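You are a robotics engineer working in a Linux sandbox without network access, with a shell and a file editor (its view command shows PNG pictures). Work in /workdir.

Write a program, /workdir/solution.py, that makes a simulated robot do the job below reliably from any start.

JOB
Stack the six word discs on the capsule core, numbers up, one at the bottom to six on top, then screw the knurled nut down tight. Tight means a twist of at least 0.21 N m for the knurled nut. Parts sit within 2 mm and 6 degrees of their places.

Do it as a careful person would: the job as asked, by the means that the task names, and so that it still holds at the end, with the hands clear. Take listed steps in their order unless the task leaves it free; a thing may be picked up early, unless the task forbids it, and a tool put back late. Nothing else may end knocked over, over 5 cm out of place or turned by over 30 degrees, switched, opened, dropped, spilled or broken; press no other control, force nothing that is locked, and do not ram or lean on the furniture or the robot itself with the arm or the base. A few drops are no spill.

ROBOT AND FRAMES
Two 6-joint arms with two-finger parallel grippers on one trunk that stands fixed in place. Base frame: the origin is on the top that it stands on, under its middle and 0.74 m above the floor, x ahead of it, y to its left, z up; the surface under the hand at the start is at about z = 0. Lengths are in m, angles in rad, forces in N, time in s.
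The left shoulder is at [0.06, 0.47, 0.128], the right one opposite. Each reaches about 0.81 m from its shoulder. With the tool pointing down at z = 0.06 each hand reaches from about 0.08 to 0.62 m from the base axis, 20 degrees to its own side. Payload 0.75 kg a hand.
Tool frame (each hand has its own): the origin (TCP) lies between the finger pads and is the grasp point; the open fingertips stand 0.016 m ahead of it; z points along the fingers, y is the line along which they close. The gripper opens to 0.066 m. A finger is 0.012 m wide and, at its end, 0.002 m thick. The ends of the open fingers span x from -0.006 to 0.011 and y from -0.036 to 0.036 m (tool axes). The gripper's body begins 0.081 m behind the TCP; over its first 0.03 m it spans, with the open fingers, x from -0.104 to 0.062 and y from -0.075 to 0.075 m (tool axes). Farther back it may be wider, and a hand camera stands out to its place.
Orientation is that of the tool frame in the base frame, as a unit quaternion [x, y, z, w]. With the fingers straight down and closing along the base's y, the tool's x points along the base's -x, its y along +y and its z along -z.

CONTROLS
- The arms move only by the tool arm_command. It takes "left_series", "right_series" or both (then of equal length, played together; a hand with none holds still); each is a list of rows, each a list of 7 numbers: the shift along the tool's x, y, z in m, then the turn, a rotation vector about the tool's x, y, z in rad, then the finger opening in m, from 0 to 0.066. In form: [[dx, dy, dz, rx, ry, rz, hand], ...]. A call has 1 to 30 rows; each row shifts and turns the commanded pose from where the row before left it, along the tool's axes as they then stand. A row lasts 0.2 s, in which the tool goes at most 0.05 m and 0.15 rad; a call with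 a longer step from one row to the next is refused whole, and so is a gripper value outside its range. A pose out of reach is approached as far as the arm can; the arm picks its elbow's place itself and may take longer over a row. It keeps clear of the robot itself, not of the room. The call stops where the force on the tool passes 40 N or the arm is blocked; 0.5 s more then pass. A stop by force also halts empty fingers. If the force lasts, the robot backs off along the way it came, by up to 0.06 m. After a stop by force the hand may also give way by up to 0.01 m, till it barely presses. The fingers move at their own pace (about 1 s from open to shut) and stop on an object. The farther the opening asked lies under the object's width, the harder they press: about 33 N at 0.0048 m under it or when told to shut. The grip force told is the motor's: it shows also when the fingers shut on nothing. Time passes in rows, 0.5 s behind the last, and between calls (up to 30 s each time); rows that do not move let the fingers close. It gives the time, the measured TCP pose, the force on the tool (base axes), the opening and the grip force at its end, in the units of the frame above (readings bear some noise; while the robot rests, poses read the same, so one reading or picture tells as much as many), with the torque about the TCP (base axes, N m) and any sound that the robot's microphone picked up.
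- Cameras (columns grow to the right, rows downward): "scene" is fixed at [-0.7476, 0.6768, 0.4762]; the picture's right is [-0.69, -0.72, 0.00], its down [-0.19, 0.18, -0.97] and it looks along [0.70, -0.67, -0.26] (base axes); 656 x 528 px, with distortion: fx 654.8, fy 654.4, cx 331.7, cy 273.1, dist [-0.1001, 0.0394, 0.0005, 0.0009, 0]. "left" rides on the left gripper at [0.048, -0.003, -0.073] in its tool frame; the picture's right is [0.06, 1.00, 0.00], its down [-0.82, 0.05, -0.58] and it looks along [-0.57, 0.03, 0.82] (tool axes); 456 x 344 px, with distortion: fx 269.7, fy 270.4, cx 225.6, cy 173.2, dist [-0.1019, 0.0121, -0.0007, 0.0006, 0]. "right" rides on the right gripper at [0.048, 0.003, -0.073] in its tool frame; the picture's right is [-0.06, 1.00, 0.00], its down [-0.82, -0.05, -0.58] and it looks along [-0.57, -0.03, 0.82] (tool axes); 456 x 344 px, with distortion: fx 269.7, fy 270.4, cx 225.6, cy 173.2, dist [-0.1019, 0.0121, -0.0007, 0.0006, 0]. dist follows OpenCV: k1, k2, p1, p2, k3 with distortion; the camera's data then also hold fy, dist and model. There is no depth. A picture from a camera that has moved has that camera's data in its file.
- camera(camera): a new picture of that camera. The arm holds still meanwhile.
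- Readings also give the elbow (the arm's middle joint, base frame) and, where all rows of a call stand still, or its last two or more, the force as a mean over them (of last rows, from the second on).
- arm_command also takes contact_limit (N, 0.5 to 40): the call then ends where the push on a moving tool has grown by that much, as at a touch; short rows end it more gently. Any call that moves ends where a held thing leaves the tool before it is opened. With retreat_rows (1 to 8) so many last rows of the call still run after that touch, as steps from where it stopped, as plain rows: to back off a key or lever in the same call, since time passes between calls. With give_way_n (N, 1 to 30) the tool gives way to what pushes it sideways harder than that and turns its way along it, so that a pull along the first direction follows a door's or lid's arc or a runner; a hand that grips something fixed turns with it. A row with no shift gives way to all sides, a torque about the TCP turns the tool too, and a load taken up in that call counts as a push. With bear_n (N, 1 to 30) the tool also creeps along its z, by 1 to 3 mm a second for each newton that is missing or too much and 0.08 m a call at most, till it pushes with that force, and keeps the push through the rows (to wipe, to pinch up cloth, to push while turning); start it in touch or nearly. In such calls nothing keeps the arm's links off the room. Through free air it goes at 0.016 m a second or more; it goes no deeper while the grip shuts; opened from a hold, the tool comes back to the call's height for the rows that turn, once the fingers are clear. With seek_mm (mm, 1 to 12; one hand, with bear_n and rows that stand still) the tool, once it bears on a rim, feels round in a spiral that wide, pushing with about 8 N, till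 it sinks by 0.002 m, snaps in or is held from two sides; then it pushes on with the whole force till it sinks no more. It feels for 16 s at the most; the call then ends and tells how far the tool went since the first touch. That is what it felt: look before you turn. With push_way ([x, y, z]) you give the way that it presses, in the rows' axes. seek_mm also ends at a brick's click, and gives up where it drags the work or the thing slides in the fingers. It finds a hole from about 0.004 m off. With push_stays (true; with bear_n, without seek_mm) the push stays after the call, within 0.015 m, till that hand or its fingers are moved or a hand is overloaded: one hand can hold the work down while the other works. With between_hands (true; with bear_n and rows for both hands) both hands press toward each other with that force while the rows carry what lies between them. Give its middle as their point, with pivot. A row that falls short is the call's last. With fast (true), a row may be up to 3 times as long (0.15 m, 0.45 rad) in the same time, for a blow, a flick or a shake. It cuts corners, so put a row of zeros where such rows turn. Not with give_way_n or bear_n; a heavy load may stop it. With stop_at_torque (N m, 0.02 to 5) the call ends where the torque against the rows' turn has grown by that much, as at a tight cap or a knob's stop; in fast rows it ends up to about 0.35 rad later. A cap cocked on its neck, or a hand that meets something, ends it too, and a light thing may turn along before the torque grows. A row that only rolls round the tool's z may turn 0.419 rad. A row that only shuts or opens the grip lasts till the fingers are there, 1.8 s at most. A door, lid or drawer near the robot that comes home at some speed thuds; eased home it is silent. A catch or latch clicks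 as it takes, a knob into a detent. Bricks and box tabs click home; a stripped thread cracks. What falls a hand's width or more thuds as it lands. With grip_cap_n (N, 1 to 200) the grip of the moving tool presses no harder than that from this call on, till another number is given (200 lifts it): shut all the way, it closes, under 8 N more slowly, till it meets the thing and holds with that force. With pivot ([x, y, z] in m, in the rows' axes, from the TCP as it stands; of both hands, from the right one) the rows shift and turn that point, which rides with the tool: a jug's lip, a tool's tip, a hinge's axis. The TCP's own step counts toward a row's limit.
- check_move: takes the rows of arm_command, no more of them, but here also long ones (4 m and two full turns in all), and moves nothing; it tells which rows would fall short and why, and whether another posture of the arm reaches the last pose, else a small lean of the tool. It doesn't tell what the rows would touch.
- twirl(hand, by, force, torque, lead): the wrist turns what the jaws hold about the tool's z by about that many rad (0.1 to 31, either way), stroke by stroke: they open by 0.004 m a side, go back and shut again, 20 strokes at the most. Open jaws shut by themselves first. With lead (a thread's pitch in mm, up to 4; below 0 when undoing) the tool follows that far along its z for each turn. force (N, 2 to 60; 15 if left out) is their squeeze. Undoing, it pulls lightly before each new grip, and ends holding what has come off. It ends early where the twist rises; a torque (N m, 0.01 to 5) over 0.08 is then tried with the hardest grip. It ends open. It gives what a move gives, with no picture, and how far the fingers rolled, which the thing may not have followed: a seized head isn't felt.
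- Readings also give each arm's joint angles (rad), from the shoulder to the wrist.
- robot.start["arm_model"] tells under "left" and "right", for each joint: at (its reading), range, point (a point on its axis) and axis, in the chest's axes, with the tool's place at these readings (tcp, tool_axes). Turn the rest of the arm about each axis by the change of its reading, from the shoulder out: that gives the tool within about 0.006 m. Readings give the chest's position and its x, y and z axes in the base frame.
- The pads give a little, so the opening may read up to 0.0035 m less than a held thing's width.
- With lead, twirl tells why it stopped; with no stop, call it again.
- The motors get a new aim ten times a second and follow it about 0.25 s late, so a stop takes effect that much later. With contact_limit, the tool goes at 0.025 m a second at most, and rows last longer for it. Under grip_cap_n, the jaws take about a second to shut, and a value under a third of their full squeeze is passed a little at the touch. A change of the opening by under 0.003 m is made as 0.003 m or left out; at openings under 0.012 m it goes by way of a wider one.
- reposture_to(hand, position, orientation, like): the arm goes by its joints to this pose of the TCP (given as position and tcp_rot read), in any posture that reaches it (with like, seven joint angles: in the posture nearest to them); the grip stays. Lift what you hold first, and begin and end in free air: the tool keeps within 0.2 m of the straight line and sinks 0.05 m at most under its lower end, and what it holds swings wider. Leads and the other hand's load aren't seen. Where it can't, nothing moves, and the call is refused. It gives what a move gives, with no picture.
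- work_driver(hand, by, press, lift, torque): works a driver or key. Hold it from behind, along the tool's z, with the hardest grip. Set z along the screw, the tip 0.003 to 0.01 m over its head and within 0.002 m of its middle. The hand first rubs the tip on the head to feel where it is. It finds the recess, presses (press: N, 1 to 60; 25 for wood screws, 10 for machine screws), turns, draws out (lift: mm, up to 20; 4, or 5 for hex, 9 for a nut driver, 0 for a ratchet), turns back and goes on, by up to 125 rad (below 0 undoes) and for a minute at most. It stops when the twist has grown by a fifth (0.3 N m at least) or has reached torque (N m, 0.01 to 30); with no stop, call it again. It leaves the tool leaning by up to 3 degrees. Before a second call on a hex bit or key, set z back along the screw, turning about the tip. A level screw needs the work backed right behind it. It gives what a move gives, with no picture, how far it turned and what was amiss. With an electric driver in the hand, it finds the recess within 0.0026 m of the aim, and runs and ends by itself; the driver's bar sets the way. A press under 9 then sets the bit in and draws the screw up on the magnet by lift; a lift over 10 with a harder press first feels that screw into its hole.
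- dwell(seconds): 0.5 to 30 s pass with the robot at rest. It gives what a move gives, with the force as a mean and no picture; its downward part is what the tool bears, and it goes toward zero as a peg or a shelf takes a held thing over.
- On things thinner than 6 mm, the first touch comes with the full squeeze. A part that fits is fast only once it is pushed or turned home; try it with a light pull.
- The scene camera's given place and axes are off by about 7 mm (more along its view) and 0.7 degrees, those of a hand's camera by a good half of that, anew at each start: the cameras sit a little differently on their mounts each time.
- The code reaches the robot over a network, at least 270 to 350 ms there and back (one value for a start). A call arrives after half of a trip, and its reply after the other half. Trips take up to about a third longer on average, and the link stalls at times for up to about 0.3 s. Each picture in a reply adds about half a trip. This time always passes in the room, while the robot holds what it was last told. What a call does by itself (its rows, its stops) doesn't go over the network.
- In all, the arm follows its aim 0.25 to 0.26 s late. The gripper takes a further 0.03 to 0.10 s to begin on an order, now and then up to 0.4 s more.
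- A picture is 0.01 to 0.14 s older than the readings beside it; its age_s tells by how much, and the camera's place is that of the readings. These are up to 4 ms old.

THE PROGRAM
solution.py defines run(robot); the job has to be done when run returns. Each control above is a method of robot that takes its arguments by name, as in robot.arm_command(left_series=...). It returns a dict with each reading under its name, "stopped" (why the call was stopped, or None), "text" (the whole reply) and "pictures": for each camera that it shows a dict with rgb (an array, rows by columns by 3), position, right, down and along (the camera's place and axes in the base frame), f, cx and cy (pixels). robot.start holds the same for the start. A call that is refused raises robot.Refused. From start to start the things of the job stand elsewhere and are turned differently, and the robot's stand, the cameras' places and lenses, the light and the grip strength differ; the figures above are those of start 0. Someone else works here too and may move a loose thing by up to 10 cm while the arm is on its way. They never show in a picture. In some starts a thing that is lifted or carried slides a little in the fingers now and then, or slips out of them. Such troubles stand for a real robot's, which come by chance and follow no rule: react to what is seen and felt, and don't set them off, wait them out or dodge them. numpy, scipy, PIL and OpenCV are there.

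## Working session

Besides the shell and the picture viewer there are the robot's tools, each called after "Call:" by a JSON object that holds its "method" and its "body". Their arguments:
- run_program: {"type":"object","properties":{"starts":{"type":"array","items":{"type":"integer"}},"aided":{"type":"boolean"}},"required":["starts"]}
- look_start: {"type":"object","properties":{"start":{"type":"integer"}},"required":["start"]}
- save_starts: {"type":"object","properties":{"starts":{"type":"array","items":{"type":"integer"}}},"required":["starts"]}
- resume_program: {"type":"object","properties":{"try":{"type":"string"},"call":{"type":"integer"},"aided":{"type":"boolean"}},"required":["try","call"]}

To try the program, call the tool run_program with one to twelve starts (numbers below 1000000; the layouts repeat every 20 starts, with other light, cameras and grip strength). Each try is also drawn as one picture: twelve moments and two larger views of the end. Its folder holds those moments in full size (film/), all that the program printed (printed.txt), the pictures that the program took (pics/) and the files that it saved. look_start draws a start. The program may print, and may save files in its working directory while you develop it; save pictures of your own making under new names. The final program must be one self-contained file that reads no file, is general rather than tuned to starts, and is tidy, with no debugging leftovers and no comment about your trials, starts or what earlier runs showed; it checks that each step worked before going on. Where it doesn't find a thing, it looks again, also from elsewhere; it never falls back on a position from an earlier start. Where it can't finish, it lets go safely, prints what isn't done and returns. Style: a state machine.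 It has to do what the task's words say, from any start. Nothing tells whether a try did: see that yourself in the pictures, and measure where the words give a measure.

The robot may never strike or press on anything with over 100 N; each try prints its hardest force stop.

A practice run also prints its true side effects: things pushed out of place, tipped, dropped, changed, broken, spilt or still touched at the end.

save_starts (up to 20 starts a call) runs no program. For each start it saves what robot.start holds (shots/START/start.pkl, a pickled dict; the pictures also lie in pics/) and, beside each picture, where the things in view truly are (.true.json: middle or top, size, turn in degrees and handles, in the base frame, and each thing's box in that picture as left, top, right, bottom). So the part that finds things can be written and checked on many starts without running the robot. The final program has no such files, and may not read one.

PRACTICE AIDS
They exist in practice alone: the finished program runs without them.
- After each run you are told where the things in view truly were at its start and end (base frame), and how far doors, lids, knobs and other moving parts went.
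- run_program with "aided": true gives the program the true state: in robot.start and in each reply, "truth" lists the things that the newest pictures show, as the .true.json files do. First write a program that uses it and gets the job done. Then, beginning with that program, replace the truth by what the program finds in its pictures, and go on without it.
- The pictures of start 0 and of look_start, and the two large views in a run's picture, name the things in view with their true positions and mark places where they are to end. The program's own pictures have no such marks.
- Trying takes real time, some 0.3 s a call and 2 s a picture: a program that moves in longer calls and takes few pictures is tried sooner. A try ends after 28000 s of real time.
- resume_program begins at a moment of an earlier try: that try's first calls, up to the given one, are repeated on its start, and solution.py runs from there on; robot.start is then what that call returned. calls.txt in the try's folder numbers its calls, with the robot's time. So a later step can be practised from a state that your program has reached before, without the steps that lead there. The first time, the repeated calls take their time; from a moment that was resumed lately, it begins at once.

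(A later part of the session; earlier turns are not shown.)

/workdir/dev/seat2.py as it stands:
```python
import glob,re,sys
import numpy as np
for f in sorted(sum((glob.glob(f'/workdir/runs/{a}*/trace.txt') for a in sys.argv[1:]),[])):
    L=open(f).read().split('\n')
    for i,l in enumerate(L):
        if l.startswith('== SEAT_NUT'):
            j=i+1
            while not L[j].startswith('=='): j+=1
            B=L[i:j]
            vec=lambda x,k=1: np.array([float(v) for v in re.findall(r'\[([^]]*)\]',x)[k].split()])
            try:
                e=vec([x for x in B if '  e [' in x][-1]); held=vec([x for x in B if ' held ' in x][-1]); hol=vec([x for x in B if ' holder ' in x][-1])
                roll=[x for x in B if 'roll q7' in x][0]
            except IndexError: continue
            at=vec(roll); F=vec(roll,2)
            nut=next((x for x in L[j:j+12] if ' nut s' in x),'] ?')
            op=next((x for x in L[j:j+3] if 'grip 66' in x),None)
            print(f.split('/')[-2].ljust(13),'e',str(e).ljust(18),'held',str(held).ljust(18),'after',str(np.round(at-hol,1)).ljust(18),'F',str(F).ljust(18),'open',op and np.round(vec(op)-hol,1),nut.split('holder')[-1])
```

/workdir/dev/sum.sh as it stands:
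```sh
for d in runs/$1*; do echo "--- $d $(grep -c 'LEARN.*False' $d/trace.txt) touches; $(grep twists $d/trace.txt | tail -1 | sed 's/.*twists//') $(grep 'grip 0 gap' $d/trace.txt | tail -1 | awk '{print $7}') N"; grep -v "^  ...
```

Call:
{"method": "run_program", "body": {"starts": [130,131,132,133,134,135,136,137,138,139,140,141]}}

```text
start 130: the program ran to its end; ended at 573 s after 377 calls; force stops 0; side effects: none; picture: runs/050_start130/film.png
truly, at the start (base frame, m): word disc middle [0.149, 0.109, 0.019], turned -58.0 degrees; word disc middle [0.223, 0.067, 0.019], turned -76.0 degrees; word disc middle [0.133, 0.166, 0.019], turned -67.0 degrees; word disc middle [0.19, 0.183, 0.019], turned -94.0 degrees; word disc middle [0.166, 0.051, 0.019], turned -49.0 degrees; word disc middle [0.207, 0.125, 0.019], turned -85.0 degrees; knurled nut middle [0.241, -0.335, 0.007], turned -27.0 degrees; capsule leaflet middle [0.429, -0.099, 0.133], turned -99.0 degrees; capsule core middle [0.235, -0.05, 0.028], turned -90.0 degrees; disc stand middle [0.178, 0.117, 0.01], turned -74.0 degrees
truly, at the end (base frame, m): word disc middle [0.235, -0.05, 0.024], turned -59.0 degrees; word disc middle [0.235, -0.05, 0.026], turned -80.0 degrees; word disc middle [0.235, -0.05, 0.029], turned -69.0 degrees; word disc middle [0.235, -0.05, 0.032], turned -100.0 degrees; word disc middle [0.235, -0.05, 0.035], turned -49.0 degrees; word disc middle [0.235, -0.05, 0.038], turned -86.0 degrees; knurled nut middle [0.235, -0.05, 0.047], turned -18.0 degrees; boxed capsule kit middle [0.523, -0.517, 0.066], turned -89.0 degrees; disc stand middle [0.178, 0.117, 0.01], turned -74.0 degrees; capsule leaflet middle [0.429, -0.099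, 0.133], turned -99.0 degrees; boxed capsule kit middle [0.527, -0.52, 0.022], turned -90.0 degrees; capsule core middle [0.235, -0.05, 0.028], turned -92.0 degrees; boxed capsule kit middle [0.532, -0.643, 0.022], turned -88.0 degrees
Done: six discs are stacked and the nut has taken a twist of about 0.32 N m.

start 131: the program ran to its end; ended at 577 s after 381 calls; force stops 0; side effects: none; picture: runs/050_start131/film.png
truly, at the start (base frame, m): word disc middle [0.211, 0.102, 0.019], turned -94.0 degrees; word disc middle [0.247, 0.025, 0.019], turned -112.0 degrees; word disc middle [0.232, 0.159, 0.019], turned -103.0 degrees; word disc middle [0.288, 0.138, 0.019], turned -130.0 degrees; word disc middle [0.19, 0.046, 0.019], turned -85.0 degrees; word disc middle [0.267, 0.082, 0.019], turned -121.0 degrees; knurled nut middle [0.355, -0.138, 0.007], turned 91.0 degrees; capsule core middle [0.335, -0.05, 0.028], turned -90.0 degrees; disc stand middle [0.239, 0.092, 0.01], turned -110.0 degrees; capsule leaflet middle [0.542, -0.072, 0.133], turned -78.0 degrees
truly, at the end (base frame, m): word disc middle [0.335, -0.05, 0.024], turned -98.0 degrees; word disc middle [0.335, -0.05, 0.026], turned -114.0 degrees; word disc middle [0.335, -0.05, 0.029], turned -107.0 degrees; word disc middle [0.335, -0.05, 0.032], turned -138.0 degrees; word disc middle [0.335, -0.05, 0.035], turned -85.0 degrees; word disc middle [0.335, -0.05, 0.038], turned -130.0 degrees; knurled nut middle [0.335, -0.05, 0.047], turned 150.0 degrees; disc stand middle [0.239, 0.092, 0.01], turned -110.0 degrees; capsule core middle [0.335, -0.05, 0.028], turned -92.0 degrees; boxed capsule kit middle [0.623, -0.517, 0.066], turned -89.0 degrees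; capsule leaflet middle [0.542, -0.072, 0.133], turned -78.0 degrees
Done: six discs are stacked and the nut has taken a twist of about 0.30 N m.

start 132: the program ran to its end; ended at 641 s after 439 calls; force stops 0; side effects: none; picture: runs/050_start132/film.png
truly, at the start (base frame, m): word disc middle [0.155, 0.106, 0.019], turned -93.0 degrees; word disc middle [0.192, 0.03, 0.019], turned -111.0 degrees; word disc middle [0.175, 0.163, 0.019], turned -102.0 degrees; word disc middle [0.232, 0.143, 0.019], turned -129.0 degrees; word disc middle [0.135, 0.05, 0.019], turned -84.0 degrees; word disc middle [0.212, 0.086, 0.019], turned -120.0 degrees; knurled nut middle [0.192, -0.114, 0.007], turned 125.0 degrees; capsule core middle [0.285, -0.1, 0.028], turned -90.0 degrees; capsule leaflet middle [0.492, 0.011, 0.133], turned -97.0 degrees; disc stand middle [0.184, 0.096, 0.01], turned -109.0 degrees
truly, at the end (base frame, m): word disc middle [0.285, -0.1, 0.024], turned -108.0 degrees; word disc middle [0.285, -0.1, 0.026], turned -114.0 degrees; word disc middle [0.285, -0.1, 0.029], turned -108.0 degrees; word disc middle [0.285, -0.1, 0.032], turned -138.0 degrees; word disc middle [0.285, -0.1, 0.035], turned -89.0 degrees; word disc middle [0.285, -0.1, 0.038], turned -127.0 degrees; knurled nut middle [0.285, -0.1, 0.047], turned -158.0 degrees; capsule core middle [0.285, -0.1, 0.028], turned -92.0 degrees; disc stand middle [0.184, 0.096, 0.01], turned -109.0 degrees; boxed capsule kit middle [0.573, -0.567, 0.066], turned -89.0 degrees; boxed capsule kit middle [0.577, -0.57, 0.022], turned -90.0 degrees
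Done: six discs are stacked and the nut has taken a twist of about 0.31 N m.

start 133: the program ran to its end; ended at 629 s after 430 calls; force stops 0; side effects: none; picture: runs/050_start133/film.png
truly, at the start (base frame, m): word disc middle [0.144, 0.131, 0.019], turned -72.0 degrees; word disc middle [0.206, 0.073, 0.019], turned -90.0 degrees; word disc middle [0.142, 0.19, 0.019], turned -81.0 degrees; word disc middle [0.202, 0.193, 0.019], turned -108.0 degrees; word disc middle [0.146, 0.071, 0.019], turned -63.0 degrees; word disc middle [0.204, 0.133, 0.019], turned -99.0 degrees; knurled nut middle [0.173, -0.083, 0.007], turned -179.0 degrees; capsule core middle [0.285, 0.05, 0.028], turned -90.0 degrees; capsule leaflet middle [0.476, -0.021, 0.133], turned -87.0 degrees; disc stand middle [0.174, 0.132, 0.01], turned -88.0 degrees
truly, at the end (base frame, m): word disc middle [0.285, 0.05, 0.024], turned -73.0 degrees; word disc middle [0.285, 0.05, 0.026], turned -94.0 degrees; word disc middle [0.285, 0.05, 0.029], turned -76.0 degrees; word disc middle [0.285, 0.05, 0.032], turned -109.0 degrees; word disc middle [0.285, 0.05, 0.035], turned -65.0 degrees; word disc middle [0.285, 0.05, 0.038], turned -103.0 degrees; knurled nut middle [0.285, 0.05, 0.047], turned -93.0 degrees; disc stand middle [0.175, 0.132, 0.01], turned -88.0 degrees; boxed capsule kit middle [0.573, -0.417, 0.066], turned -89.0 degrees; capsule core middle [0.285, 0.05, 0.028], turned -92.0 degrees; boxed capsule kit middle [0.577, -0.42, 0.022], turned -90.0 degrees; boxed capsule kit middle [0.582, -0.543, 0.022], turned -88.0 degrees; capsule leaflet middle [0.476, -0.021, 0.133], turned -87.0 degrees
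Done: six discs are stacked and the nut has taken a twist of about 0.29 N m.

start 134: the program ran to its end; ended at 631 s after 425 calls; force stops 0; side effects: none; picture: runs/050_start134/film.png
truly, at the start (base frame, m): word disc middle [0.11, 0.128, 0.019], turned -56.0 degrees; word disc middle [0.185, 0.089, 0.019], turned -74.0 degrees; word disc middle [0.091, 0.186, 0.019], turned -65.0 degrees; word disc middle [0.148, 0.204, 0.019], turned -92.0 degrees; word disc middle [0.128, 0.071, 0.019], turned -47.0 degrees; word disc middle [0.167, 0.147, 0.019], turned -83.0 degrees; knurled nut middle [0.072, -0.201, 0.007], turned 11.0 degrees; capsule leaflet middle [0.429, 0.072, 0.133], turned -85.0 degrees; capsule core middle [0.235, 0.0, 0.028], turned -90.0 degrees; disc stand middle [0.138, 0.138, 0.01], turned -72.0 degrees
truly, at the end (base frame, m): word disc middle [0.235, 0.001, 0.024], turned -58.0 degrees; word disc middle [0.235, 0.0, 0.026], turned -78.0 degrees; word disc middle [0.235, 0.001, 0.029], turned -70.0 degrees; word disc middle [0.235, 0.0, 0.032], turned -95.0 degrees; word disc middle [0.235, 0.0, 0.035], turned -54.0 degrees; word disc middle [0.235, 0.0, 0.038], turned -93.0 degrees; knurled nut middle [0.235, 0.0, 0.047], turned 71.0 degrees; boxed capsule kit middle [0.523, -0.467, 0.066], turned -89.0 degrees; disc stand middle [0.138, 0.138, 0.01], turned -72.0 degrees; boxed capsule kit middle [0.527, -0.47, 0.022], turned -90.0 degrees; capsule leaflet middle [0.429, 0.072, 0.133], turned -85.0 degrees; boxed capsule kit middle [0.532, -0.593, 0.022], turned -88.0 degrees; capsule core middle [0.235, 0.0, 0.028], turned -92.0 degrees
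Done: six discs are stacked and the nut has taken a twist of about 0.30 N m.

start 135: the program ran to its end; ended at 620 s after 409 calls; force stops 0; side effects: none; picture: runs/050_start135/film.png
truly, at the start (base frame, m): word disc middle [0.135, 0.168, 0.019], turned -106.0 degrees; word disc middle [0.154, 0.086, 0.019], turned -124.0 degrees; word disc middle [0.166, 0.22, 0.019], turned -115.0 degrees; word disc middle [0.217, 0.188, 0.019], turned -142.0 degrees; word disc middle [0.103, 0.117, 0.019], turned -97.0 degrees; word disc middle [0.186, 0.137, 0.019], turned -133.0 degrees; knurled nut middle [0.234, -0.332, 0.007], turned -26.0 degrees; capsule leaflet middle [0.411, -0.17, 0.133], turned -100.0 degrees; capsule core middle [0.185, -0.1, 0.028], turned -90.0 degrees; disc stand middle [0.16, 0.153, 0.01], turned -122.0 degrees
truly, at the end (base frame, m): word disc middle [0.185, -0.1, 0.024], turned -107.0 degrees; word disc middle [0.185, -0.1, 0.026], turned -128.0 degrees; word disc middle [0.185, -0.1, 0.029], turned -115.0 degrees; word disc middle [0.185, -0.1, 0.032], turned -141.0 degrees; word disc middle [0.185, -0.1, 0.035], turned -100.0 degrees; word disc middle [0.185, -0.1, 0.038], turned -148.0 degrees; knurled nut middle [0.185, -0.1, 0.047], turned 34.0 degrees; capsule leaflet middle [0.411, -0.17, 0.133], turned -100.0 degrees; disc stand middle [0.16, 0.153, 0.01], turned -122.0 degrees; boxed capsule kit middle [0.473, -0.567, 0.066], turned -89.0 degrees; capsule core middle [0.185, -0.1, 0.028], turned -92.0 degrees; boxed capsule kit middle [0.477, -0.57, 0.022], turned -90.0 degrees; boxed capsule kit middle [0.482, -0.693, 0.022], turned -88.0 degrees
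Done: six discs are stacked and the nut has taken a twist of about 0.33 N m.

start 136: the program ran to its end; ended at 625 s after 431 calls; force stops 0; side effects: none; picture: runs/050_start136/film.png
truly, at the start (base frame, m): word disc middle [0.13, 0.109, 0.019], turned -70.0 degrees; word disc middle [0.194, 0.053, 0.019], turned -88.0 degrees; word disc middle [0.126, 0.168, 0.019], turned -79.0 degrees; word disc middle [0.186, 0.173, 0.019], turned -106.0 degrees; word disc middle [0.134, 0.049, 0.019], turned -61.0 degrees; word disc middle [0.19, 0.113, 0.019], turned -97.0 degrees; knurled nut middle [0.33, -0.16, 0.007], turned -115.0 degrees; capsule core middle [0.285, -0.05, 0.028], turned -90.0 degrees; capsule leaflet middle [0.519, -0.08, 0.133], turned -94.0 degrees; disc stand middle [0.16, 0.111, 0.01], turned -86.0 degrees
truly, at the end (base frame, m): word disc middle [0.284, -0.05, 0.024], turned -62.0 degrees; word disc middle [0.284, -0.05, 0.026], turned -85.0 degrees; word disc middle [0.284, -0.05, 0.029], turned -78.0 degrees; word disc middle [0.284, -0.05, 0.032], turned -108.0 degrees; word disc middle [0.285, -0.05, 0.035], turned -60.0 degrees; word disc middle [0.285, -0.05, 0.038], turned -95.0 degrees; knurled nut middle [0.285, -0.05, 0.047], turned 13.0 degrees; disc stand middle [0.16, 0.111, 0.01], turned -86.0 degrees; capsule core middle [0.285, -0.05, 0.028], turned -90.0 degrees; boxed capsule kit middle [0.573, -0.517, 0.066], turned -89.0 degrees; boxed capsule kit middle [0.577, -0.52, 0.022], turned -90.0 degrees; capsule leaflet middle [0.519, -0.08, 0.133], turned -94.0 degrees
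PICK, the knurled nut: it does not show under the fingers
Done: six discs are stacked and the nut has taken a twist of about 0.30 N m.

start 137: the program ran to its end; ended at 763 s after 505 calls; force stops 0; side effects: none; picture: runs/050_start137/film.png
truly, at the start (base frame, m): word disc middle [0.119, 0.091, 0.019], turned -59.0 degrees; word disc middle [0.193, 0.049, 0.019], turned -77.0 degrees; word disc middle [0.103, 0.149, 0.019], turned -68.0 degrees; word disc middle [0.161, 0.164, 0.019], turned -95.0 degrees; word disc middle [0.135, 0.033, 0.019], turned -50.0 degrees; word disc middle [0.177, 0.107, 0.019], turned -86.0 degrees; capsule leaflet middle [0.415, 0.0, 0.133], turned -75.0 degrees; disc stand middle [0.148, 0.099, 0.01], turned -75.0 degrees; capsule core middle [0.185, -0.1, 0.028], turned -90.0 degrees
truly, at the end (base frame, m): word disc middle [0.185, -0.1, 0.024], turned -76.0 degrees; word disc middle [0.185, -0.1, 0.026], turned -74.0 degrees; word disc middle [0.185, -0.1, 0.029], turned -71.0 degrees; word disc middle [0.185, -0.1, 0.032], turned -99.0 degrees; word disc middle [0.185, -0.1, 0.035], turned -53.0 degrees; word disc middle [0.185, -0.1, 0.038], turned -89.0 degrees; knurled nut middle [0.185, -0.1, 0.047], turned 169.0 degrees; boxed capsule kit middle [0.473, -0.567, 0.066], turned -89.0 degrees; capsule core middle [0.185, -0.1, 0.028], turned -92.0 degrees; boxed capsule kit middle [0.477, -0.57, 0.022], turned -90.0 degrees; disc stand middle [0.148, 0.1, 0.01], turned -75.0 degrees; capsule leaflet middle [0.415, 0.0, 0.133], turned -75.0 degrees; boxed capsule kit middle [0.482, -0.693, 0.022], turned -88.0 degrees
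Done: six discs are stacked and the nut has taken a twist of about 0.29 N m.

start 138: the program ran to its end; ended at 795 s after 496 calls; force stops 0; side effects: none; picture: runs/050_start138/film.png
truly, at the start (base frame, m): word disc middle [0.221, 0.053, 0.019], turned -93.0 degrees; word disc middle [0.258, -0.023, 0.019], turned -111.0 degrees; word disc middle [0.24, 0.11, 0.019], turned -102.0 degrees; word disc middle [0.297, 0.09, 0.019], turned -129.0 degrees; word disc middle [0.202, -0.004, 0.019], turned -84.0 degrees; word disc middle [0.278, 0.034, 0.019], turned -120.0 degrees; knurled nut middle [0.222, -0.153, 0.007], turned -108.0 degrees; capsule core middle [0.335, -0.15, 0.028], turned -90.0 degrees; disc stand middle [0.249, 0.043, 0.01], turned -109.0 degrees; capsule leaflet middle [0.571, -0.2, 0.133], turned -102.0 degrees
truly, at the end (base frame, m): word disc middle [0.335, -0.15, 0.024], turned -97.0 degrees; word disc middle [0.335, -0.15, 0.026], turned -113.0 degrees; word disc middle [0.335, -0.15, 0.029], turned -74.0 degrees; word disc middle [0.335, -0.15, 0.032], turned -131.0 degrees; word disc middle [0.335, -0.15, 0.035], turned -85.0 degrees; word disc middle [0.335, -0.15, 0.038], turned -122.0 degrees; knurled nut middle [0.335, -0.15, 0.047], turned -7.0 degrees; capsule core middle [0.335, -0.15, 0.028], turned -91.0 degrees; capsule leaflet middle [0.571, -0.2, 0.133], turned -102.0 degrees; disc stand middle [0.248, 0.04, 0.01], turned -109.0 degrees
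PICK, disc 3: the fingers shut to 0 mm
PICK, disc 3: something is in the fingers' way
PICK, disc 3: something is in the fingers' way
PICK, disc 3: something is in the fingers' way
PICK, disc 3: something is in the fingers' way
Done: six discs are stacked and the nut has taken a twist of about 0.33 N m.

start 139: the program ran to its end; ended at 551 s after 356 calls; force stops 0; side effects: none; picture: runs/050_start139/film.png
truly, at the start (base frame, m): word disc middle [0.194, 0.084, 0.019], turned -82.0 degrees; word disc middle [0.244, 0.016, 0.019], turned -100.0 degrees; word disc middle [0.203, 0.143, 0.019], turned -91.0 degrees; word disc middle [0.262, 0.135, 0.019], turned -118.0 degrees; word disc middle [0.185, 0.025, 0.019], turned -73.0 degrees; word disc middle [0.253, 0.075, 0.019], turned -109.0 degrees; knurled nut middle [0.305, -0.142, 0.007], turned 78.0 degrees; capsule core middle [0.335, -0.05, 0.028], turned -90.0 degrees; capsule leaflet middle [0.512, -0.065, 0.133], turned -89.0 degrees; disc stand middle [0.224, 0.08, 0.01], turned -98.0 degrees
truly, at the end (base frame, m): word disc middle [0.335, -0.05, 0.024], turned -84.0 degrees; word disc middle [0.335, -0.05, 0.026], turned -112.0 degrees; word disc middle [0.335, -0.05, 0.029], turned -100.0 degrees; word disc middle [0.335, -0.05, 0.032], turned -125.0 degrees; word disc middle [0.335, -0.05, 0.035], turned -80.0 degrees; word disc middle [0.335, -0.05, 0.038], turned -110.0 degrees; knurled nut middle [0.335, -0.05, 0.047], turned 130.0 degrees; disc stand middle [0.224, 0.08, 0.01], turned -98.0 degrees; capsule core middle [0.335, -0.05, 0.028], turned -92.0 degrees; capsule leaflet middle [0.512, -0.065, 0.133], turned -89.0 degrees; boxed capsule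 kit middle [0.623, -0.517, 0.066], turned -89.0 degrees
Done: six discs are stacked and the nut has taken a twist of about 0.31 N m.

start 140: the program ran to its end; ended at 676 s after 428 calls; force stops 0; side effects: none; picture: runs/050_start140/film.png
truly, at the start (base frame, m): word disc middle [0.131, 0.087, 0.019], turned -76.0 degrees; word disc middle [0.189, 0.025, 0.019], turned -94.0 degrees; word disc middle [0.134, 0.147, 0.019], turned -85.0 degrees; word disc middle [0.194, 0.145, 0.019], turned -112.0 degrees; word disc middle [0.129, 0.027, 0.019], turned -67.0 degrees; word disc middle [0.191, 0.085, 0.019], turned -103.0 degrees; knurled nut middle [0.052, -0.247, 0.007], turned 82.0 degrees; capsule leaflet middle [0.381, -0.201, 0.133], turned -85.0 degrees; capsule core middle [0.185, -0.15, 0.028], turned -90.0 degrees; disc stand middle [0.161, 0.086, 0.01], turned -92.0 degrees; boxed capsule kit middle [0.473, -0.617, 0.066], turned -89.0 degrees
truly, at the end (base frame, m): word disc middle [0.185, -0.15, 0.024], turned -80.0 degrees; word disc middle [0.185, -0.15, 0.026], turned -97.0 degrees; word disc middle [0.185, -0.15, 0.029], turned -87.0 degrees; word disc middle [0.185, -0.15, 0.032], turned -110.0 degrees; word disc middle [0.185, -0.15, 0.035], turned -71.0 degrees; word disc middle [0.185, -0.15, 0.038], turned -110.0 degrees; knurled nut middle [0.185, -0.15, 0.047], turned 143.0 degrees; capsule leaflet middle [0.381, -0.201, 0.133], turned -85.0 degrees; capsule core middle [0.185, -0.15, 0.028], turned -92.0 degrees; boxed capsule kit middle [0.473, -0.617, 0.066], turned -89.0 degrees; disc stand middle [0.162, 0.087, 0.01], turned -93.0 degrees; boxed capsule kit middle [0.477, -0.62, 0.022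], turned -90.0 degrees
Done: six discs are stacked and the nut has taken a twist of about 0.34 N m.

start 141: the program ran to its end; ended at 672 s after 468 calls; force stops 0; side effects: none; picture: runs/050_start141/film.png
truly, at the start (base frame, m): word disc middle [0.22, 0.176, 0.019], turned -85.0 degrees; word disc middle [0.267, 0.105, 0.019], turned -103.0 degrees; word disc middle [0.231, 0.234, 0.019], turned -94.0 degrees; word disc middle [0.29, 0.223, 0.019], turned -121.0 degrees; word disc middle [0.208, 0.117, 0.019], turned -76.0 degrees; word disc middle [0.279, 0.164, 0.019], turned -112.0 degrees; knurled nut middle [0.269, -0.144, 0.007], turned 97.0 degrees; capsule core middle [0.285, -0.05, 0.028], turned -90.0 degrees; capsule leaflet middle [0.519, -0.158, 0.133], turned -82.0 degrees; disc stand middle [0.249, 0.17, 0.01], turned -101.0 degrees
truly, at the end (base frame, m): word disc middle [0.285, -0.049, 0.024], turned -85.0 degrees; word disc middle [0.285, -0.05, 0.026], turned -106.0 degrees; word disc middle [0.285, -0.049, 0.029], turned -97.0 degrees; word disc middle [0.285, -0.049, 0.032], turned -125.0 degrees; word disc middle [0.285, -0.05, 0.035], turned -78.0 degrees; word disc middle [0.285, -0.05, 0.038], turned -114.0 degrees; knurled nut middle [0.285, -0.05, 0.047], turned -163.0 degrees; disc stand middle [0.248, 0.171, 0.01], turned -101.0 degrees; capsule leaflet middle [0.519, -0.158, 0.133], turned -82.0 degrees; capsule core middle [0.285, -0.05, 0.028], turned -92.0 degrees; boxed capsule kit middle [0.573, -0.517, 0.066], turned -89.0 degrees; boxed capsule kit middle [0.577, -0.52, 0.022], turned -90.0 degrees
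Done: six discs are stacked and the nut has taken a twist of about 0.26 N m.
```

```bash
cd /workdir; cp -r src src_v3; sh dev/sum.sh 050; python dev/seat2.py 050; for d in runs/050*; do echo $d $(awk '/^== SEAT_NUT/{f=1;next} /^==/{f=0} f' $d/trace.txt | grep -c 'roll q7'); done
```

```text
--- runs/050_start130 0 touches;  [32. 31.] 32.6 N
PREP1 FIND1 ok1 ok2 ok3 ok4 ok5 ok6 FIND7 PICK7 CARR7 ALIG7 SEAT7 RUN+ TIGH7 TIGH7 INSP7 FINI7 
--- runs/050_start131 1 touches;  [30. 29.] 24.9 N
PREP1 FIND1 ok1 ok2 ok3 FIND4 PICK4 CARR4 ALIG4 THRE4 ALIG4 THRE4 INSP4 ok5 ok6 FIND7 PICK7 CARR7 ALIG7 SEAT7 RUN+ TIGH7 TIGH7 INSP7 FINI7 
--- runs/050_start132 0 touches;  [24. 22. 31.] 26.0 N
PREP1 FIND1 ok1 ok2 ok3 ok4 ok5 ok6 FIND7 PICK7 CARR7 ALIG7 SEAT7 RUN+ TIGH7 TIGH7 TIGH7 INSP7 FINI7 
--- runs/050_start133 0 touches;  [28. 28. 29. 28.] 21.2 N
PREP1 FIND1 ok1 ok2 ok3 ok4 ok5 ok6 FIND7 PICK7 CARR7 ALIG7 SEAT7 RUN+ TIGH7 TIGH7 TIGH7 TIGH7 INSP7 FINI7 
--- runs/050_start134 0 touches;  [25. 23. 30.] 28.2 N
PREP1 FIND1 ok1 ok2 ok3 ok4 ok5 ok6 FIND7 PICK7 CARR7 ALIG7 SEAT7 RUN+ TIGH7 TIGH7 TIGH7 INSP7 FINI7 
--- runs/050_start135 0 touches;  [32. 31.] 32.8 N
PREP1 FIND1 ok1 ok2 ok3 ok4 ok5 ok6 FIND7 PICK7 CARR7 ALIG7 SEAT7 RUN+ TIGH7 TIGH7 INSP7 FINI7 
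--- runs/050_start136 0 touches;  [30. 25.] 33.2 N
PICK, the knurled nut: it does not show under the fingers
PREP1 FIND1 ok1 ok2 ok3 ok4 ok5 ok6 FIND7 PICK7 RECO7 INSP7 FIND7 PICK7 CARR7 ALIG7 SEAT7 RUN+ TIGH7 TIGH7 INSP7 FINI7 
--- runs/050_start137 0 touches;  [26. 28. 25. 29.] 21.0 N
PREP1 FIND1 ok1 ok2 ok3 ok4 ok5 ok6 FIND7 PICK7 CARR7 ALIG7 SEAT7 RUN+ TIGH7 TIGH7 TIGH7 TIGH7 INSP7 FINI7 
--- runs/050_start138 0 touches;  [34. 29.] 33.0 N
PICK, disc 3: the fingers shut to 0 mm
PICK, disc 3: something is in the fingers' way
PICK, disc 3: something is in the fingers' way
PICK, disc 3: something is in the fingers' way
PICK, disc 3: something is in the fingers' way
PREP1 FIND1 ok1 ok2 FIND3 PICK3 RECO3 INSP3 FIND3 PICK3 RECO3 INSP3 FIND3 PICK3 RECO3 INSP3 FIND3 PICK3 RECO3 INSP3 FIND3 PICK3 RECO3 INSP3 ok3 ok4 ok5 ok6 FIND7 PICK7 CARR7 ALIG7 SEAT7 RUN+ TIGH7 TIGH7 INSP7 FINI7 
--- runs/050_start139 0 touches;  [26. 31.] 33.3 N
PREP1 FIND1 ok1 ok2 ok3 ok4 ok5 ok6 FIND7 PICK7 CARR7 ALIG7 SEAT7 RUN+ TIGH7 TIGH7 INSP7 FINI7 
--- runs/050_start140 0 touches;  [32. 34.] 33.2 N
PREP1 FIND1 ok1 ok2 ok3 ok4 ok5 ok6 FIND7 PICK7 CARR7 ALIG7 SEAT7 RUN+ TIGH7 TIGH7 INSP7 FINI7 
--- runs/050_start141 0 touches;  [20. 24. 21. 26.] 22.3 N
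PREP1 FIND1 ok1 ok2 ok3 ok4 ok5 ok6 FIND7 PICK7 CARR7 ALIG7 SEAT7 RUN+ TIGH7 TIGH7 TIGH7 TIGH7 INSP7 FINI7 
050_start130  e [0.6 1.7 0.5]      held [2.6 0.  2.1]      after [ 1.  -0.2 64.5]   F [-1.5 -4.1  7.8]   open [ 1.2  0.5 64.6]  [ 0.4  0.6 61.2]  
050_start131  e [-0.5 -0.7 -0.3]   held [1.5 0.1 3.5]      after [-0.4 -1.  65.2]   F [-0.5 -2.6  4.7]   open [-0.7 -1.1 65.2]  [-0.5  0.1 61.7]  
050_start132  e [-0.4  1.8  1.1]   held [ 2.6 -0.5  3.3]   after [ 0.   0.1 66.4]   F [ 0.1 -0.3  4.7]   open [-0.1  0.1 66.5]  [-0.4  0.5 61.8]  
050_start133  e [-0.   0.2 -1.2]   held [-0.8  0.1  1.8]   after [ 1.8 -0.8 62.6]   F [ 2.5 -4.2  3.7]   open [ 1.7 -0.4 62.7]  [ 1.4 -1.1 61.6]  
050_start134  e [1.6 2.6 0.8]      held [1.6 0.1 0.9]      after [ 1.9  2.2 63.8]   F [-2.2 -6.1  4.2]   open [ 2.8  5.2 63.4]  [ 1.4 -0.5 61.5]  
050_start135  e [ 0.8 -1.1 -0.9]   held [ 0.5 -0.2  5. ]   after [ 1.3 -0.6 66. ]   F [1.6 3.4 2.4]      open [ 1.8 -1.  65.9]  [ 1.1 -1.  59.6]  
050_start136  e [1.1 0.7 0.9]      held [2.4 0.  3.4]      after [ 1.6 -0.5 66.3]   F [ 0.3 -3.   1.6]   open [ 1.2 -0.5 65.4]  [ 1.4 -0.2 58.1]  
050_start137  e [ 0.3 -0.1 -0.5]   held [1.1 0.1 3.4]      after [ 0.5 -0.1 64.8]   F [-1.2 -0.9  4.8]   open [ 0.5 -0.1 64.7]  [-0.4 -0.9 59.1]  
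050_start138  e [-0.2  0.4 -0. ]   held [ 2.3 -0.1  6.2]   after [-0.1 -0.7 68.2]   F [1.1 0.3 7.6]      open [-0.9  0.  67.6]  [-0.7 -0.2 60.4]  
050_start139  e [1.  1.7 0.6]      held [ 2.5 -0.2  3.7]   after [ 1.6  0.5 66.3]   F [-0.9 -2.7  5.8]   open [ 1.9  1.9 66.3]  [ 0.4  0.3 59.8]  
050_start140  e [0.3 1.1 0.4]      held [2.1 0.2 3.3]      after [ 0.1  0.  65.7]   F [-0.7 -3.5  5.5]   open [ 0.2  0.7 65.9]  [ 0.6 -0.1 61.1]  
050_start141  e [-0.   0.2  0.1]   held [ 1.9 -0.1  3.1]   after [ 0.  -0.7 65.2]   F [-3.1 -4.2  0.9]   open [ 0.  -0.7 65.2]  [ 0.3 -0.2 61.1]  
runs/050_start130 1
runs/050_start131 1
runs/050_start132 1
runs/050_start133 1
runs/050_start134 1
runs/050_start135 1
runs/050_start136 1
runs/050_start137 1
runs/050_start138 1
runs/050_start139 1
runs/050_start140 1
runs/050_start141 1
```

```bash
cd /workdir && awk '/^== FIND_PART part 3/{f=1} /^== CARRY part 3/{f=0} f' runs/050_start138/trace.txt | cut -c1-200 | head -150
```

```text
== FIND_PART part 3 [84] t 120.5 cpu 9
   [85] r -> [ 335.7 -175.8  110. ] err [1.9 0.8 1.6] [ 0.2 -0.1  0. ] F [5.4 5.  0.2] gap 65.5
   [86] holder s0.93 v0.75 [ 335.2 -147.1    2.4] ax [ 0.5 -0.1] tilt [ 0.1 -0.2  0. ]
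   [86] note 7[ 229 -151   24]
   [86] arm right lean 0.28 target [242.  124.1  16.2]
== PICK part 3 [86] t 123.0 cpu 10
   [87] r -> [242.  123.8  79.8] err [ -1.7   0.2 -11. ] [-1.  -0.4 -0. ] F [1.7 6.5 2.4] gap 47.6
   [88] note 3[237 114  24]
   [88] recognised [237.1 114.1  24.4] ax [ 0.1 -0.2] overturned False
   [89] r -> [237.1 113.8  46.7] err [ 3.4 -3.6  6.9] [ 0.5  0.1 -0.3] F [0.6 1.3 3.3] gap 47.6
   [90] target s0.89 v1.00 [238.  114.3  24.2] ax [ 0.4 -1. ] tool [ 4.4  2.5 29.4] ax [-15.3  -0.4]
   [91] r -> [238.  114.1  34. ] err [-2.2  2.  -0.9] [-0.2  0.4 -0.2] F [ -4.4 -11.6   0.4] gap 47.6
   [99] settle False miss [1.8 2.  3. ] F [3.  6.9 0.3]
   [100] target s0.92 v1.00 [237.8 113.4  24.4] ax [ 0.6 -0.7] tool [ 6.1  2.  11.3] ax [-15.3  -0.5]
   [108] settle False miss [0.  1.7 7.8] F [-3.  -7.5 -1.8]
   [109] grip 0 gap 0.0 force 25.0 at [239.  114.8  45. ]
PICK, disc 3: the fingers shut to 0 mm
== RECOVER part 3 [109] t 153.0 cpu 11
   [110] grip 48 gap 48.4 force 0.0 at [239.1 115.1  45.4]
   [111] r -> [239.1 115.1  90. ] err [-13.1 -34.3  -3.1] [ 0.2 -0.1  0.3] F [ 3.5 11.8 -0.6] gap 48.4
   [112] grip 66 gap 66.1 force 0.0 at [226.7  80.   86.2]
== INSPECT part 3 [112] t 158.6 cpu 11
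   [113] r -> [ 336.1 -147.3  140. ] err [-2.2 -0.8 -1.3] [ 0.4  0.5 -0.2] F [5.9 6.9 0.2] gap 66.1
   [114] holder s0.96 v0.93 [ 334.7 -146.9    2.1] ax [-0.1  0.1] tilt [ 0.1 -0.1  0. ]
   [114] note 
   [114] inspected s0.60 v1.00 top [-51.4  87.5  41.7] True
== FIND_PART part 3 [114] t 162.6 cpu 12
   [115] r -> [ 240. -380.  220.] err [-0.7  0.1 -1.2] [0.3 0.2 0.3] F [5.8 2.1 2.1] gap 66.1
   [116] l -> [239.  184.8 170. ] err [ 1.4 -1.4  2.4] [ 0.3 -0.6 -0.2] F [-1.5  4.2 -0.9] gap 66.1
   [117] note 3[234 113  15] 6[275  38  14] 4[295  91   6] 5[199  -4  15]
   [118] l -> [239.  114.8 170. ] err [-2.  -1.6 -2.3] [ 0.6 -0.2  0.3] F [-2.2  5.4 -3. ] gap 66.1
   [119] note 6[274  40  15] 4[291  98  15] 3[233 116  21] 5[198  -2  15] 7[ 223 -148    3] 7[ 225 -141   15]
   [120] l -> [240. 380. 220.] err [-3.3  2.2 -1.9] [-0.6 -0.1 -0.2] F [ 3.5 -2.8  1.6] gap 66.1
   [121] r -> [ 334.5 -146.7  140. ] err [ 0.4  3.4 -0.1] [-0.4 -0.1  0.1] F [-4.5 -4.7 -0.4] gap 66.1
   [122] holder s0.95 v0.92 [ 334.4 -146.4    2.2] ax [0.2 0.1] tilt [ 0.3 -0.4  0. ]
   [122] note 
   [122] arm right lean 0.24 target [233.3 116.4  20.6]
== PICK part 3 [122] t 181.3 cpu 14
   [123] r -> [233.3 116.5  79.8] err [  3.1  -3.  -12.8] [-1.2 -0.1 -0.3] F [3.  9.7 1.4] gap 47.9
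   [124] note 3[238 114  25] 4[294  92  24]
   [124] recognised [237.7 113.5  25. ] ax [ 0.1 -0.4] overturned False
   [124] yaw 80 crowding [61, 60, 58, 59, 58, 59, 58, 57, 53, 49, 44, 41, 38, 40, 45, 52, 57, 59]
   [125] r -> [237.5 113.5  47.3] err [-10.6 -27.6  10.6] [ 1.  -0.  -0.4] F [-1.6 -2.7  1.2] gap 47.9
PICK, disc 3: something is in the fingers' way
== RECOVER part 3 [125] t 192.6 cpu 15
   [126] grip 48 gap 47.9 force 0.1 at [226.9  85.9  57.8]
   [127] r -> [226.9  85.9  90. ] err [ -3.1 -10.4   4.4] [-0.6 -0.3  0.2] F [ 1.1  2.8 -1.7] gap 47.9
   [128] grip 66 gap 66.1 force 0.0 at [223.8  75.8  90.1]
== INSPECT part 3 [128] t 199.8 cpu 15
   [129] r -> [ 335.  -196.1  130. ] err [ 0.8 -0.6 -0.2] [ 1.1 -0.3 -0.5] F [6.  4.3 0.3] gap 66.1
   [130] holder s0.95 v0.87 [ 337.5 -147.2    2.2] ax [-0.8  0.1] tilt [ 0.4  0.4 -0. ]
   [130] note 7[ 227 -150   23]
   [130] inspected s0.92 v0.52 top [172.2 -39.8 -11.9] False
== FIND_PART part 3 [130] t 203.4 cpu 15
   [131] r -> [ 240. -380.  220.] err [-0.2  0.4  3.3] [-0.1 -0.2 -0.2] F [4.5 1.9 2.7] gap 66.1
   [132] l -> [226.9 155.9 170. ] err [ 1.9 -2.6 -1.4] [ 0.2 -0.4 -0.2] F [-2.5  5.1 -1.8] gap 66.1
   [133] note 6[276  34   6] 4[294  94   7] 3[234 115  16] 5[198  -3  14]
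   [134] l -> [226.9  85.9 170. ] err [-2.1  3.5  1.4] [0.6 0.1 0.1] F [-2.1  4.7 -0.8] gap 66.1
   [135] note 6[273  41  15] 5[197   0  16] 4[291  99  15] 7[ 221 -141   15] 3[233 117  20]
   [136] l -> [240. 380. 220.] err [ 2.5 -3.4 -0.1] [-0.8 -0.2 -0.2] F [ 3.6 -3.2  1.7] gap 66.1
   [136] arm right lean 0.24 target [232.7 117.   20.1]
== PICK part 3 [136] t 218.9 cpu 17
   [137] r -> [232.7 117.2  79.8] err [-1.2  0.4 -5.8] [-1.  -0.1 -0.1] F [0.8 2.  2.2] gap 47.9
   [138] note 3[237 114  24] 4[293  93  22]
   [138] recognised [236.6 113.6  24.3] ax [ 0.1 -0.3] overturned False
   [138] yaw 70 crowding [56, 59, 62, 62, 62, 62, 61, 55, 47, 40, 31, 26, 25, 27, 32, 40, 47, 53]
   [139] r -> [236.4 113.7  46.6] err [ -6.  -22.2  -1.8] [ 0.4 -0.2 -0.9] F [2.5 6.1 1.6] gap 47.9
PICK, disc 3: something is in the fingers' way
== RECOVER part 3 [139] t 230.6 cpu 18
   [140] grip 48 gap 47.9 force 0.2 at [230.4  91.5  44.6]
   [141] r -> [230.4  91.5  90. ] err [ -4.2 -13.7   5.7] [-0.4 -0.4  0.2] F [-1.3 -2.8 -2.8] gap 47.9
   [142] grip 66 gap 66.1 force 0.1 at [226.2  77.9  96.2]
== INSPECT part 3 [142] t 237.4 cpu 18
   [143] r -> [ 335.8 -176.9  110. ] err [-3.5 -0.5 -1.2] [ 0.5  0.4 -0.9] F [ 6.1  6.1 -0.9] gap 66.1
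   [144] holder s0.93 v0.85 [ 335.2 -146.6    2.4] ax [ 0.5 -0.4] tilt [ 0.  -0.1 -0. ]
   [144] note 7[ 226 -148   20]
   [144] inspected s0.00 v0.00 top [  8.6 -12.2  35.1] False
== FIND_PART part 3 [144] t 241.0 cpu 19
   [145] r -> [ 240. -380.  220.] err [-0.8 -0.7 -1.3] [0.2 0.2 0.2] F [5.  2.6 2.4] gap 66.1
   [146] l -> [230.4 161.5 170. ] err [0.3 0.7 1.5] [ 0.8 -0.8 -0.3] F [-2.1  4.6 -2. ] gap 66.1
   [147] note 6[276  34   6] 3[234 115  15] 4[294  94   7] 5[199  -2  14]
   [148] l -> [230.4  91.5 170. ] err [0.  2.2 0.5] [-0.   0.3  0.2] F [-2.7  7.  -1.9] gap 66.1
   [149] note 6[272  43  20] 5[196  -1  15] 4[292  98  11] 3[233 117  20] 7[ 223 -145   11]
   [150] l -> [240. 380. 220.] err [ 1.2 -1.2 -0.4] [-0.7  0.2  0.2] F [ 3.8 -2.5  1.6] gap 66.1
   [150] arm right lean 0.24 target [232.6 116.9  20.3]
== PICK part 3 [150] t 256.3 cpu 20
   [151] r -> [232.6 117.1  79.8] err [-3.   0.3 -3.1] [-0.6 -0.1 -0.2] F [-0.4 -1.3  1.5] gap 47.9
   [152] note 3[237 113  24] 4[293  92  23]
   [152] recognised [236.9 113.1  24.3] ax [ 0.1 -0.2] overturned False
   [152] yaw 110 crowding [55, 58, 62, 62, 62, 62, 60, 53, 44, 36, 27, 23, 21, 24, 30, 36, 43, 50]
   [153] r -> [236.7 113.1  46.6] err [-16.  -47.2  -1.2] [ 0.4 -0.3  0.1] F [-2.  -4.6  1.2] gap 47.9
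PICK, disc 3: something is in the fingers' way
== RECOVER part 3 [153] t 269.2 cpu 21
   [154] grip 48 gap 47.9 force 0.1 at [220.7  66.   45.2]
   [155] r -> [220.7  66.   90. ] err [-0.6 -2.9 -2.2] [-0.4  0.2 -0.1] F [ 5.2 16.7  1. ] gap 47.9
   [156] grip 66 gap 66.1 force 0.1 at [220.4  61.9  88.3]
== INSPECT part 3 [156] t 277.4 cpu 21
   [157] r -> [ 336.1 -147.3  140. ] err [-1.6  0.2  4.2] [ 0.8 -0.3 -0.3] F [5.9 6.1 0.4] gap 66.1
   [158] holder s0.96 v0.89 [ 334.3 -147.     2.1] ax [0.3 0.1] tilt [ 0.2 -0.3 -0. ]
   [158] note 
   [158] inspected s0.61 v1.00 top [-51.   90.2  41.3] True
== FIND_PART part 3 [158] t 281.2 cpu 22
   [159] r -> [ 240. -380.  220.] err [ 0.4  1.1 -0.9] [0.2 0.3 0.3] F [4.  2.3 1.1] gap 66.1
   [160] l -> [220.7 135.9 170. ] err [-1.7  0.1  0.1] [ 0.4 -0.7 -0.4] F [-2.4  5.6 -0.4] gap 66.1
   [161] note 3[234 117  19] 6[276  36   6] 4[294  96   7] 5[198  -1  15]
   [162] l -> [220.7  65.9 170. ] err [ 0.2  0.3 -0.4] [ 0.  -0.2 -0.2] F [-2.5  7.2 -2.4] gap 66.1
   [163] note 6[274  40  10] 5[197   1  16] 4[290 100  14]
   [164] l -> [240. 380. 220.] err [ 1.  -2.9 -0.5] [-0.7  0.1 -0. ] F [ 4.4 -1.3  0.7] gap 66.1
   [164] arm right lean 0.24 target [233.5 117.1  19.2]
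== PICK part 3 [164] t 296.9 cpu 23
   [165] r -> [233.5 117.3  79.8] err [-2.1 -1.4 -6.7] [-0.8 -0.1 -0.1] F [2.1 5.1 3.1] gap 47.9
   [166] note 3[237 113  24] 4[293  92  24]
   [166] recognised [237.4 113.3  24.4] ax [ 0.  -0.4] overturned False
   [166] yaw 50 crowding [58, 60, 62, 61, 61, 60, 60, 56, 49, 42, 35, 30, 28, 30, 35, 43, 50, 56]
   [167] r -> [237.3 113.4  46.7] err [ 2.2 -4.4  8.1] [ 1.3 -0.4 -0.2] F [0.1 1.5 2. ] gap 47.9
   [168] target s0.58 v1.00 [237.6 114.4  22.9] ax [-3.6  2.7] tool [ 3.1 -2.2 32.2] ax [-18.4  -1. ]
   [169] r -> [237.5 114.5  32.7] err [-5.2 -7.1 -5.6] [-1.1  0.4 -0.1] F [ 3.4 10.4  8.6] gap 47.6
   [177] settle False miss [ -1.5 -16.5  -1.1] F [ 7.2 17.3 -1.5]
   [178] target s0.93 v0.88 [235.8 110.4  24. ] ax [-4.1  3.6] tool [-6.3 -9.8  8.7] ax [-18.    2.8]
   [186] settle False miss [-1.  -6.3 -0.1] F [ -5.7 -14.3  -1.3]
PICK, disc 3: something is in the fingers' way
== RECOVER part 3 [186] t 327.2 cpu 25
   [187] grip 48 gap 47.9 force 0.0 at [234.7 104.3  33.7]
   [188] r -> [234.7 104.3  90. ] err [ -7.9 -29.   -1.8] [-0.6 -0.2 -0.2] F [ 4.6 13.4 -0.6] gap 47.9
   [189] grip 66 gap 66.1 force 0.0 at [227.1  74.3  88.5]
== INSPECT part 3 [189] t 333.5 cpu 25
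   [190] r -> [ 334.9 -196.6  130. ] err [ 0.2 -0.2  1.9] [ 1.1 -0.5 -0.3] F [ 5.6  5.6 -0.6] gap 66.1
   [191] holder s0.96 v0.83 [ 338.3 -146.9    2.2] ax [-0.7  0.1] tilt [ 0.3  0.4 -0. ]
   [191] note 7[ 226 -147   20]
   [191] inspected s0.91 v0.53 top [172.4 -38.4 -11. ] False
== FIND_PART part 3 [191] t 337.8 cpu 25
   [192] r -> [ 240. -380.  220.] err [-3.4 -1.4  0.9] [ 0.   0.6 -0.2] F [3.2 2.1 1.6] gap 66.1
   [193] l -> [234.7 174.2 170. ] err [2.5 2.  1.7] [ 0.6 -0.6  0.2] F [-2.4  4.  -0.7] gap 66.1
   [194] note 6[274  36  14] 3[233 111  16] 4[294  90   6] 5[198  -7  15]
   [195] l -> [234.7 104.2 170. ] err [ 0.3 -1.1  1.5] [ 0.3  0.  -0.1] F [-3.2  4.9 -2.2] gap 66.1
   [196] note 6[272  38  14] 5[196  -3  16] 3[231 114  21] 4[290  96  15] 7[ 222 -161   -2]
   [197] l -> [240. 380. 220.] err [-2.7  1.7 -2.5] [-0.6 -0.  -0.1] F [ 3.9 -1.8  1.4] gap 66.1
   [198] r -> [ 336.7 -196.6  130. ] err [-0.6  5.6 -3.2] [-0.  -0.   0.1] F [-2.5 -2.4 -0.1] gap 66.1
   [199] holder s0.97 v0.88 [ 335.6 -146.6    1.8] ax [0.4 0.1] tilt [ 0.4  0.  -0. ]
   [199] note 7[ 225 -147   18]
   [199] arm right lean 0.20 target [231.1 114.2  21.1]
== PICK part 3 [199] t 356.0 cpu 28
   [200] r -> [231.1 114.7  79.8] err [ 2.  -1.4 -0.1] [-0.6 -0.7  0.2] F [ 6.2 18.4  0.9] gap 47.9
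   [201] note 3[235 111  24] 4[292  90  23]
   [201] recognised [235.4 110.7  24.4] ax [ 0.1 -0.3] overturned False
   [201] yaw -40 crowding [58, 59, 59, 61, 62, 62, 63, 59, 53, 45, 37, 30, 31, 34, 38, 45, 51, 55]
   [202] r -> [235.8 111.2  46.7] err [ 2.7 -1.  -1.6] [-0.3  0.1  0. ] F [-1.1 -5.9  0.4] gap 47.9
   [203] target s0.94 v1.00 [235.3 111.1  24.2] ax [ 0.7 -1.8] tool [ 5.4  3.1 20.2] ax [-10.2  -1.8]
   [204] r -> [235.7 111.5  34.1] err [-0.4 -0.1 -0.6] [-0.  -0.   0.5] F [1.3 4.4 2.6] gap 47.9
   [204] settle True miss [-0.4 -0.1 -0.6] F [1.3 4.4 2.6]
```

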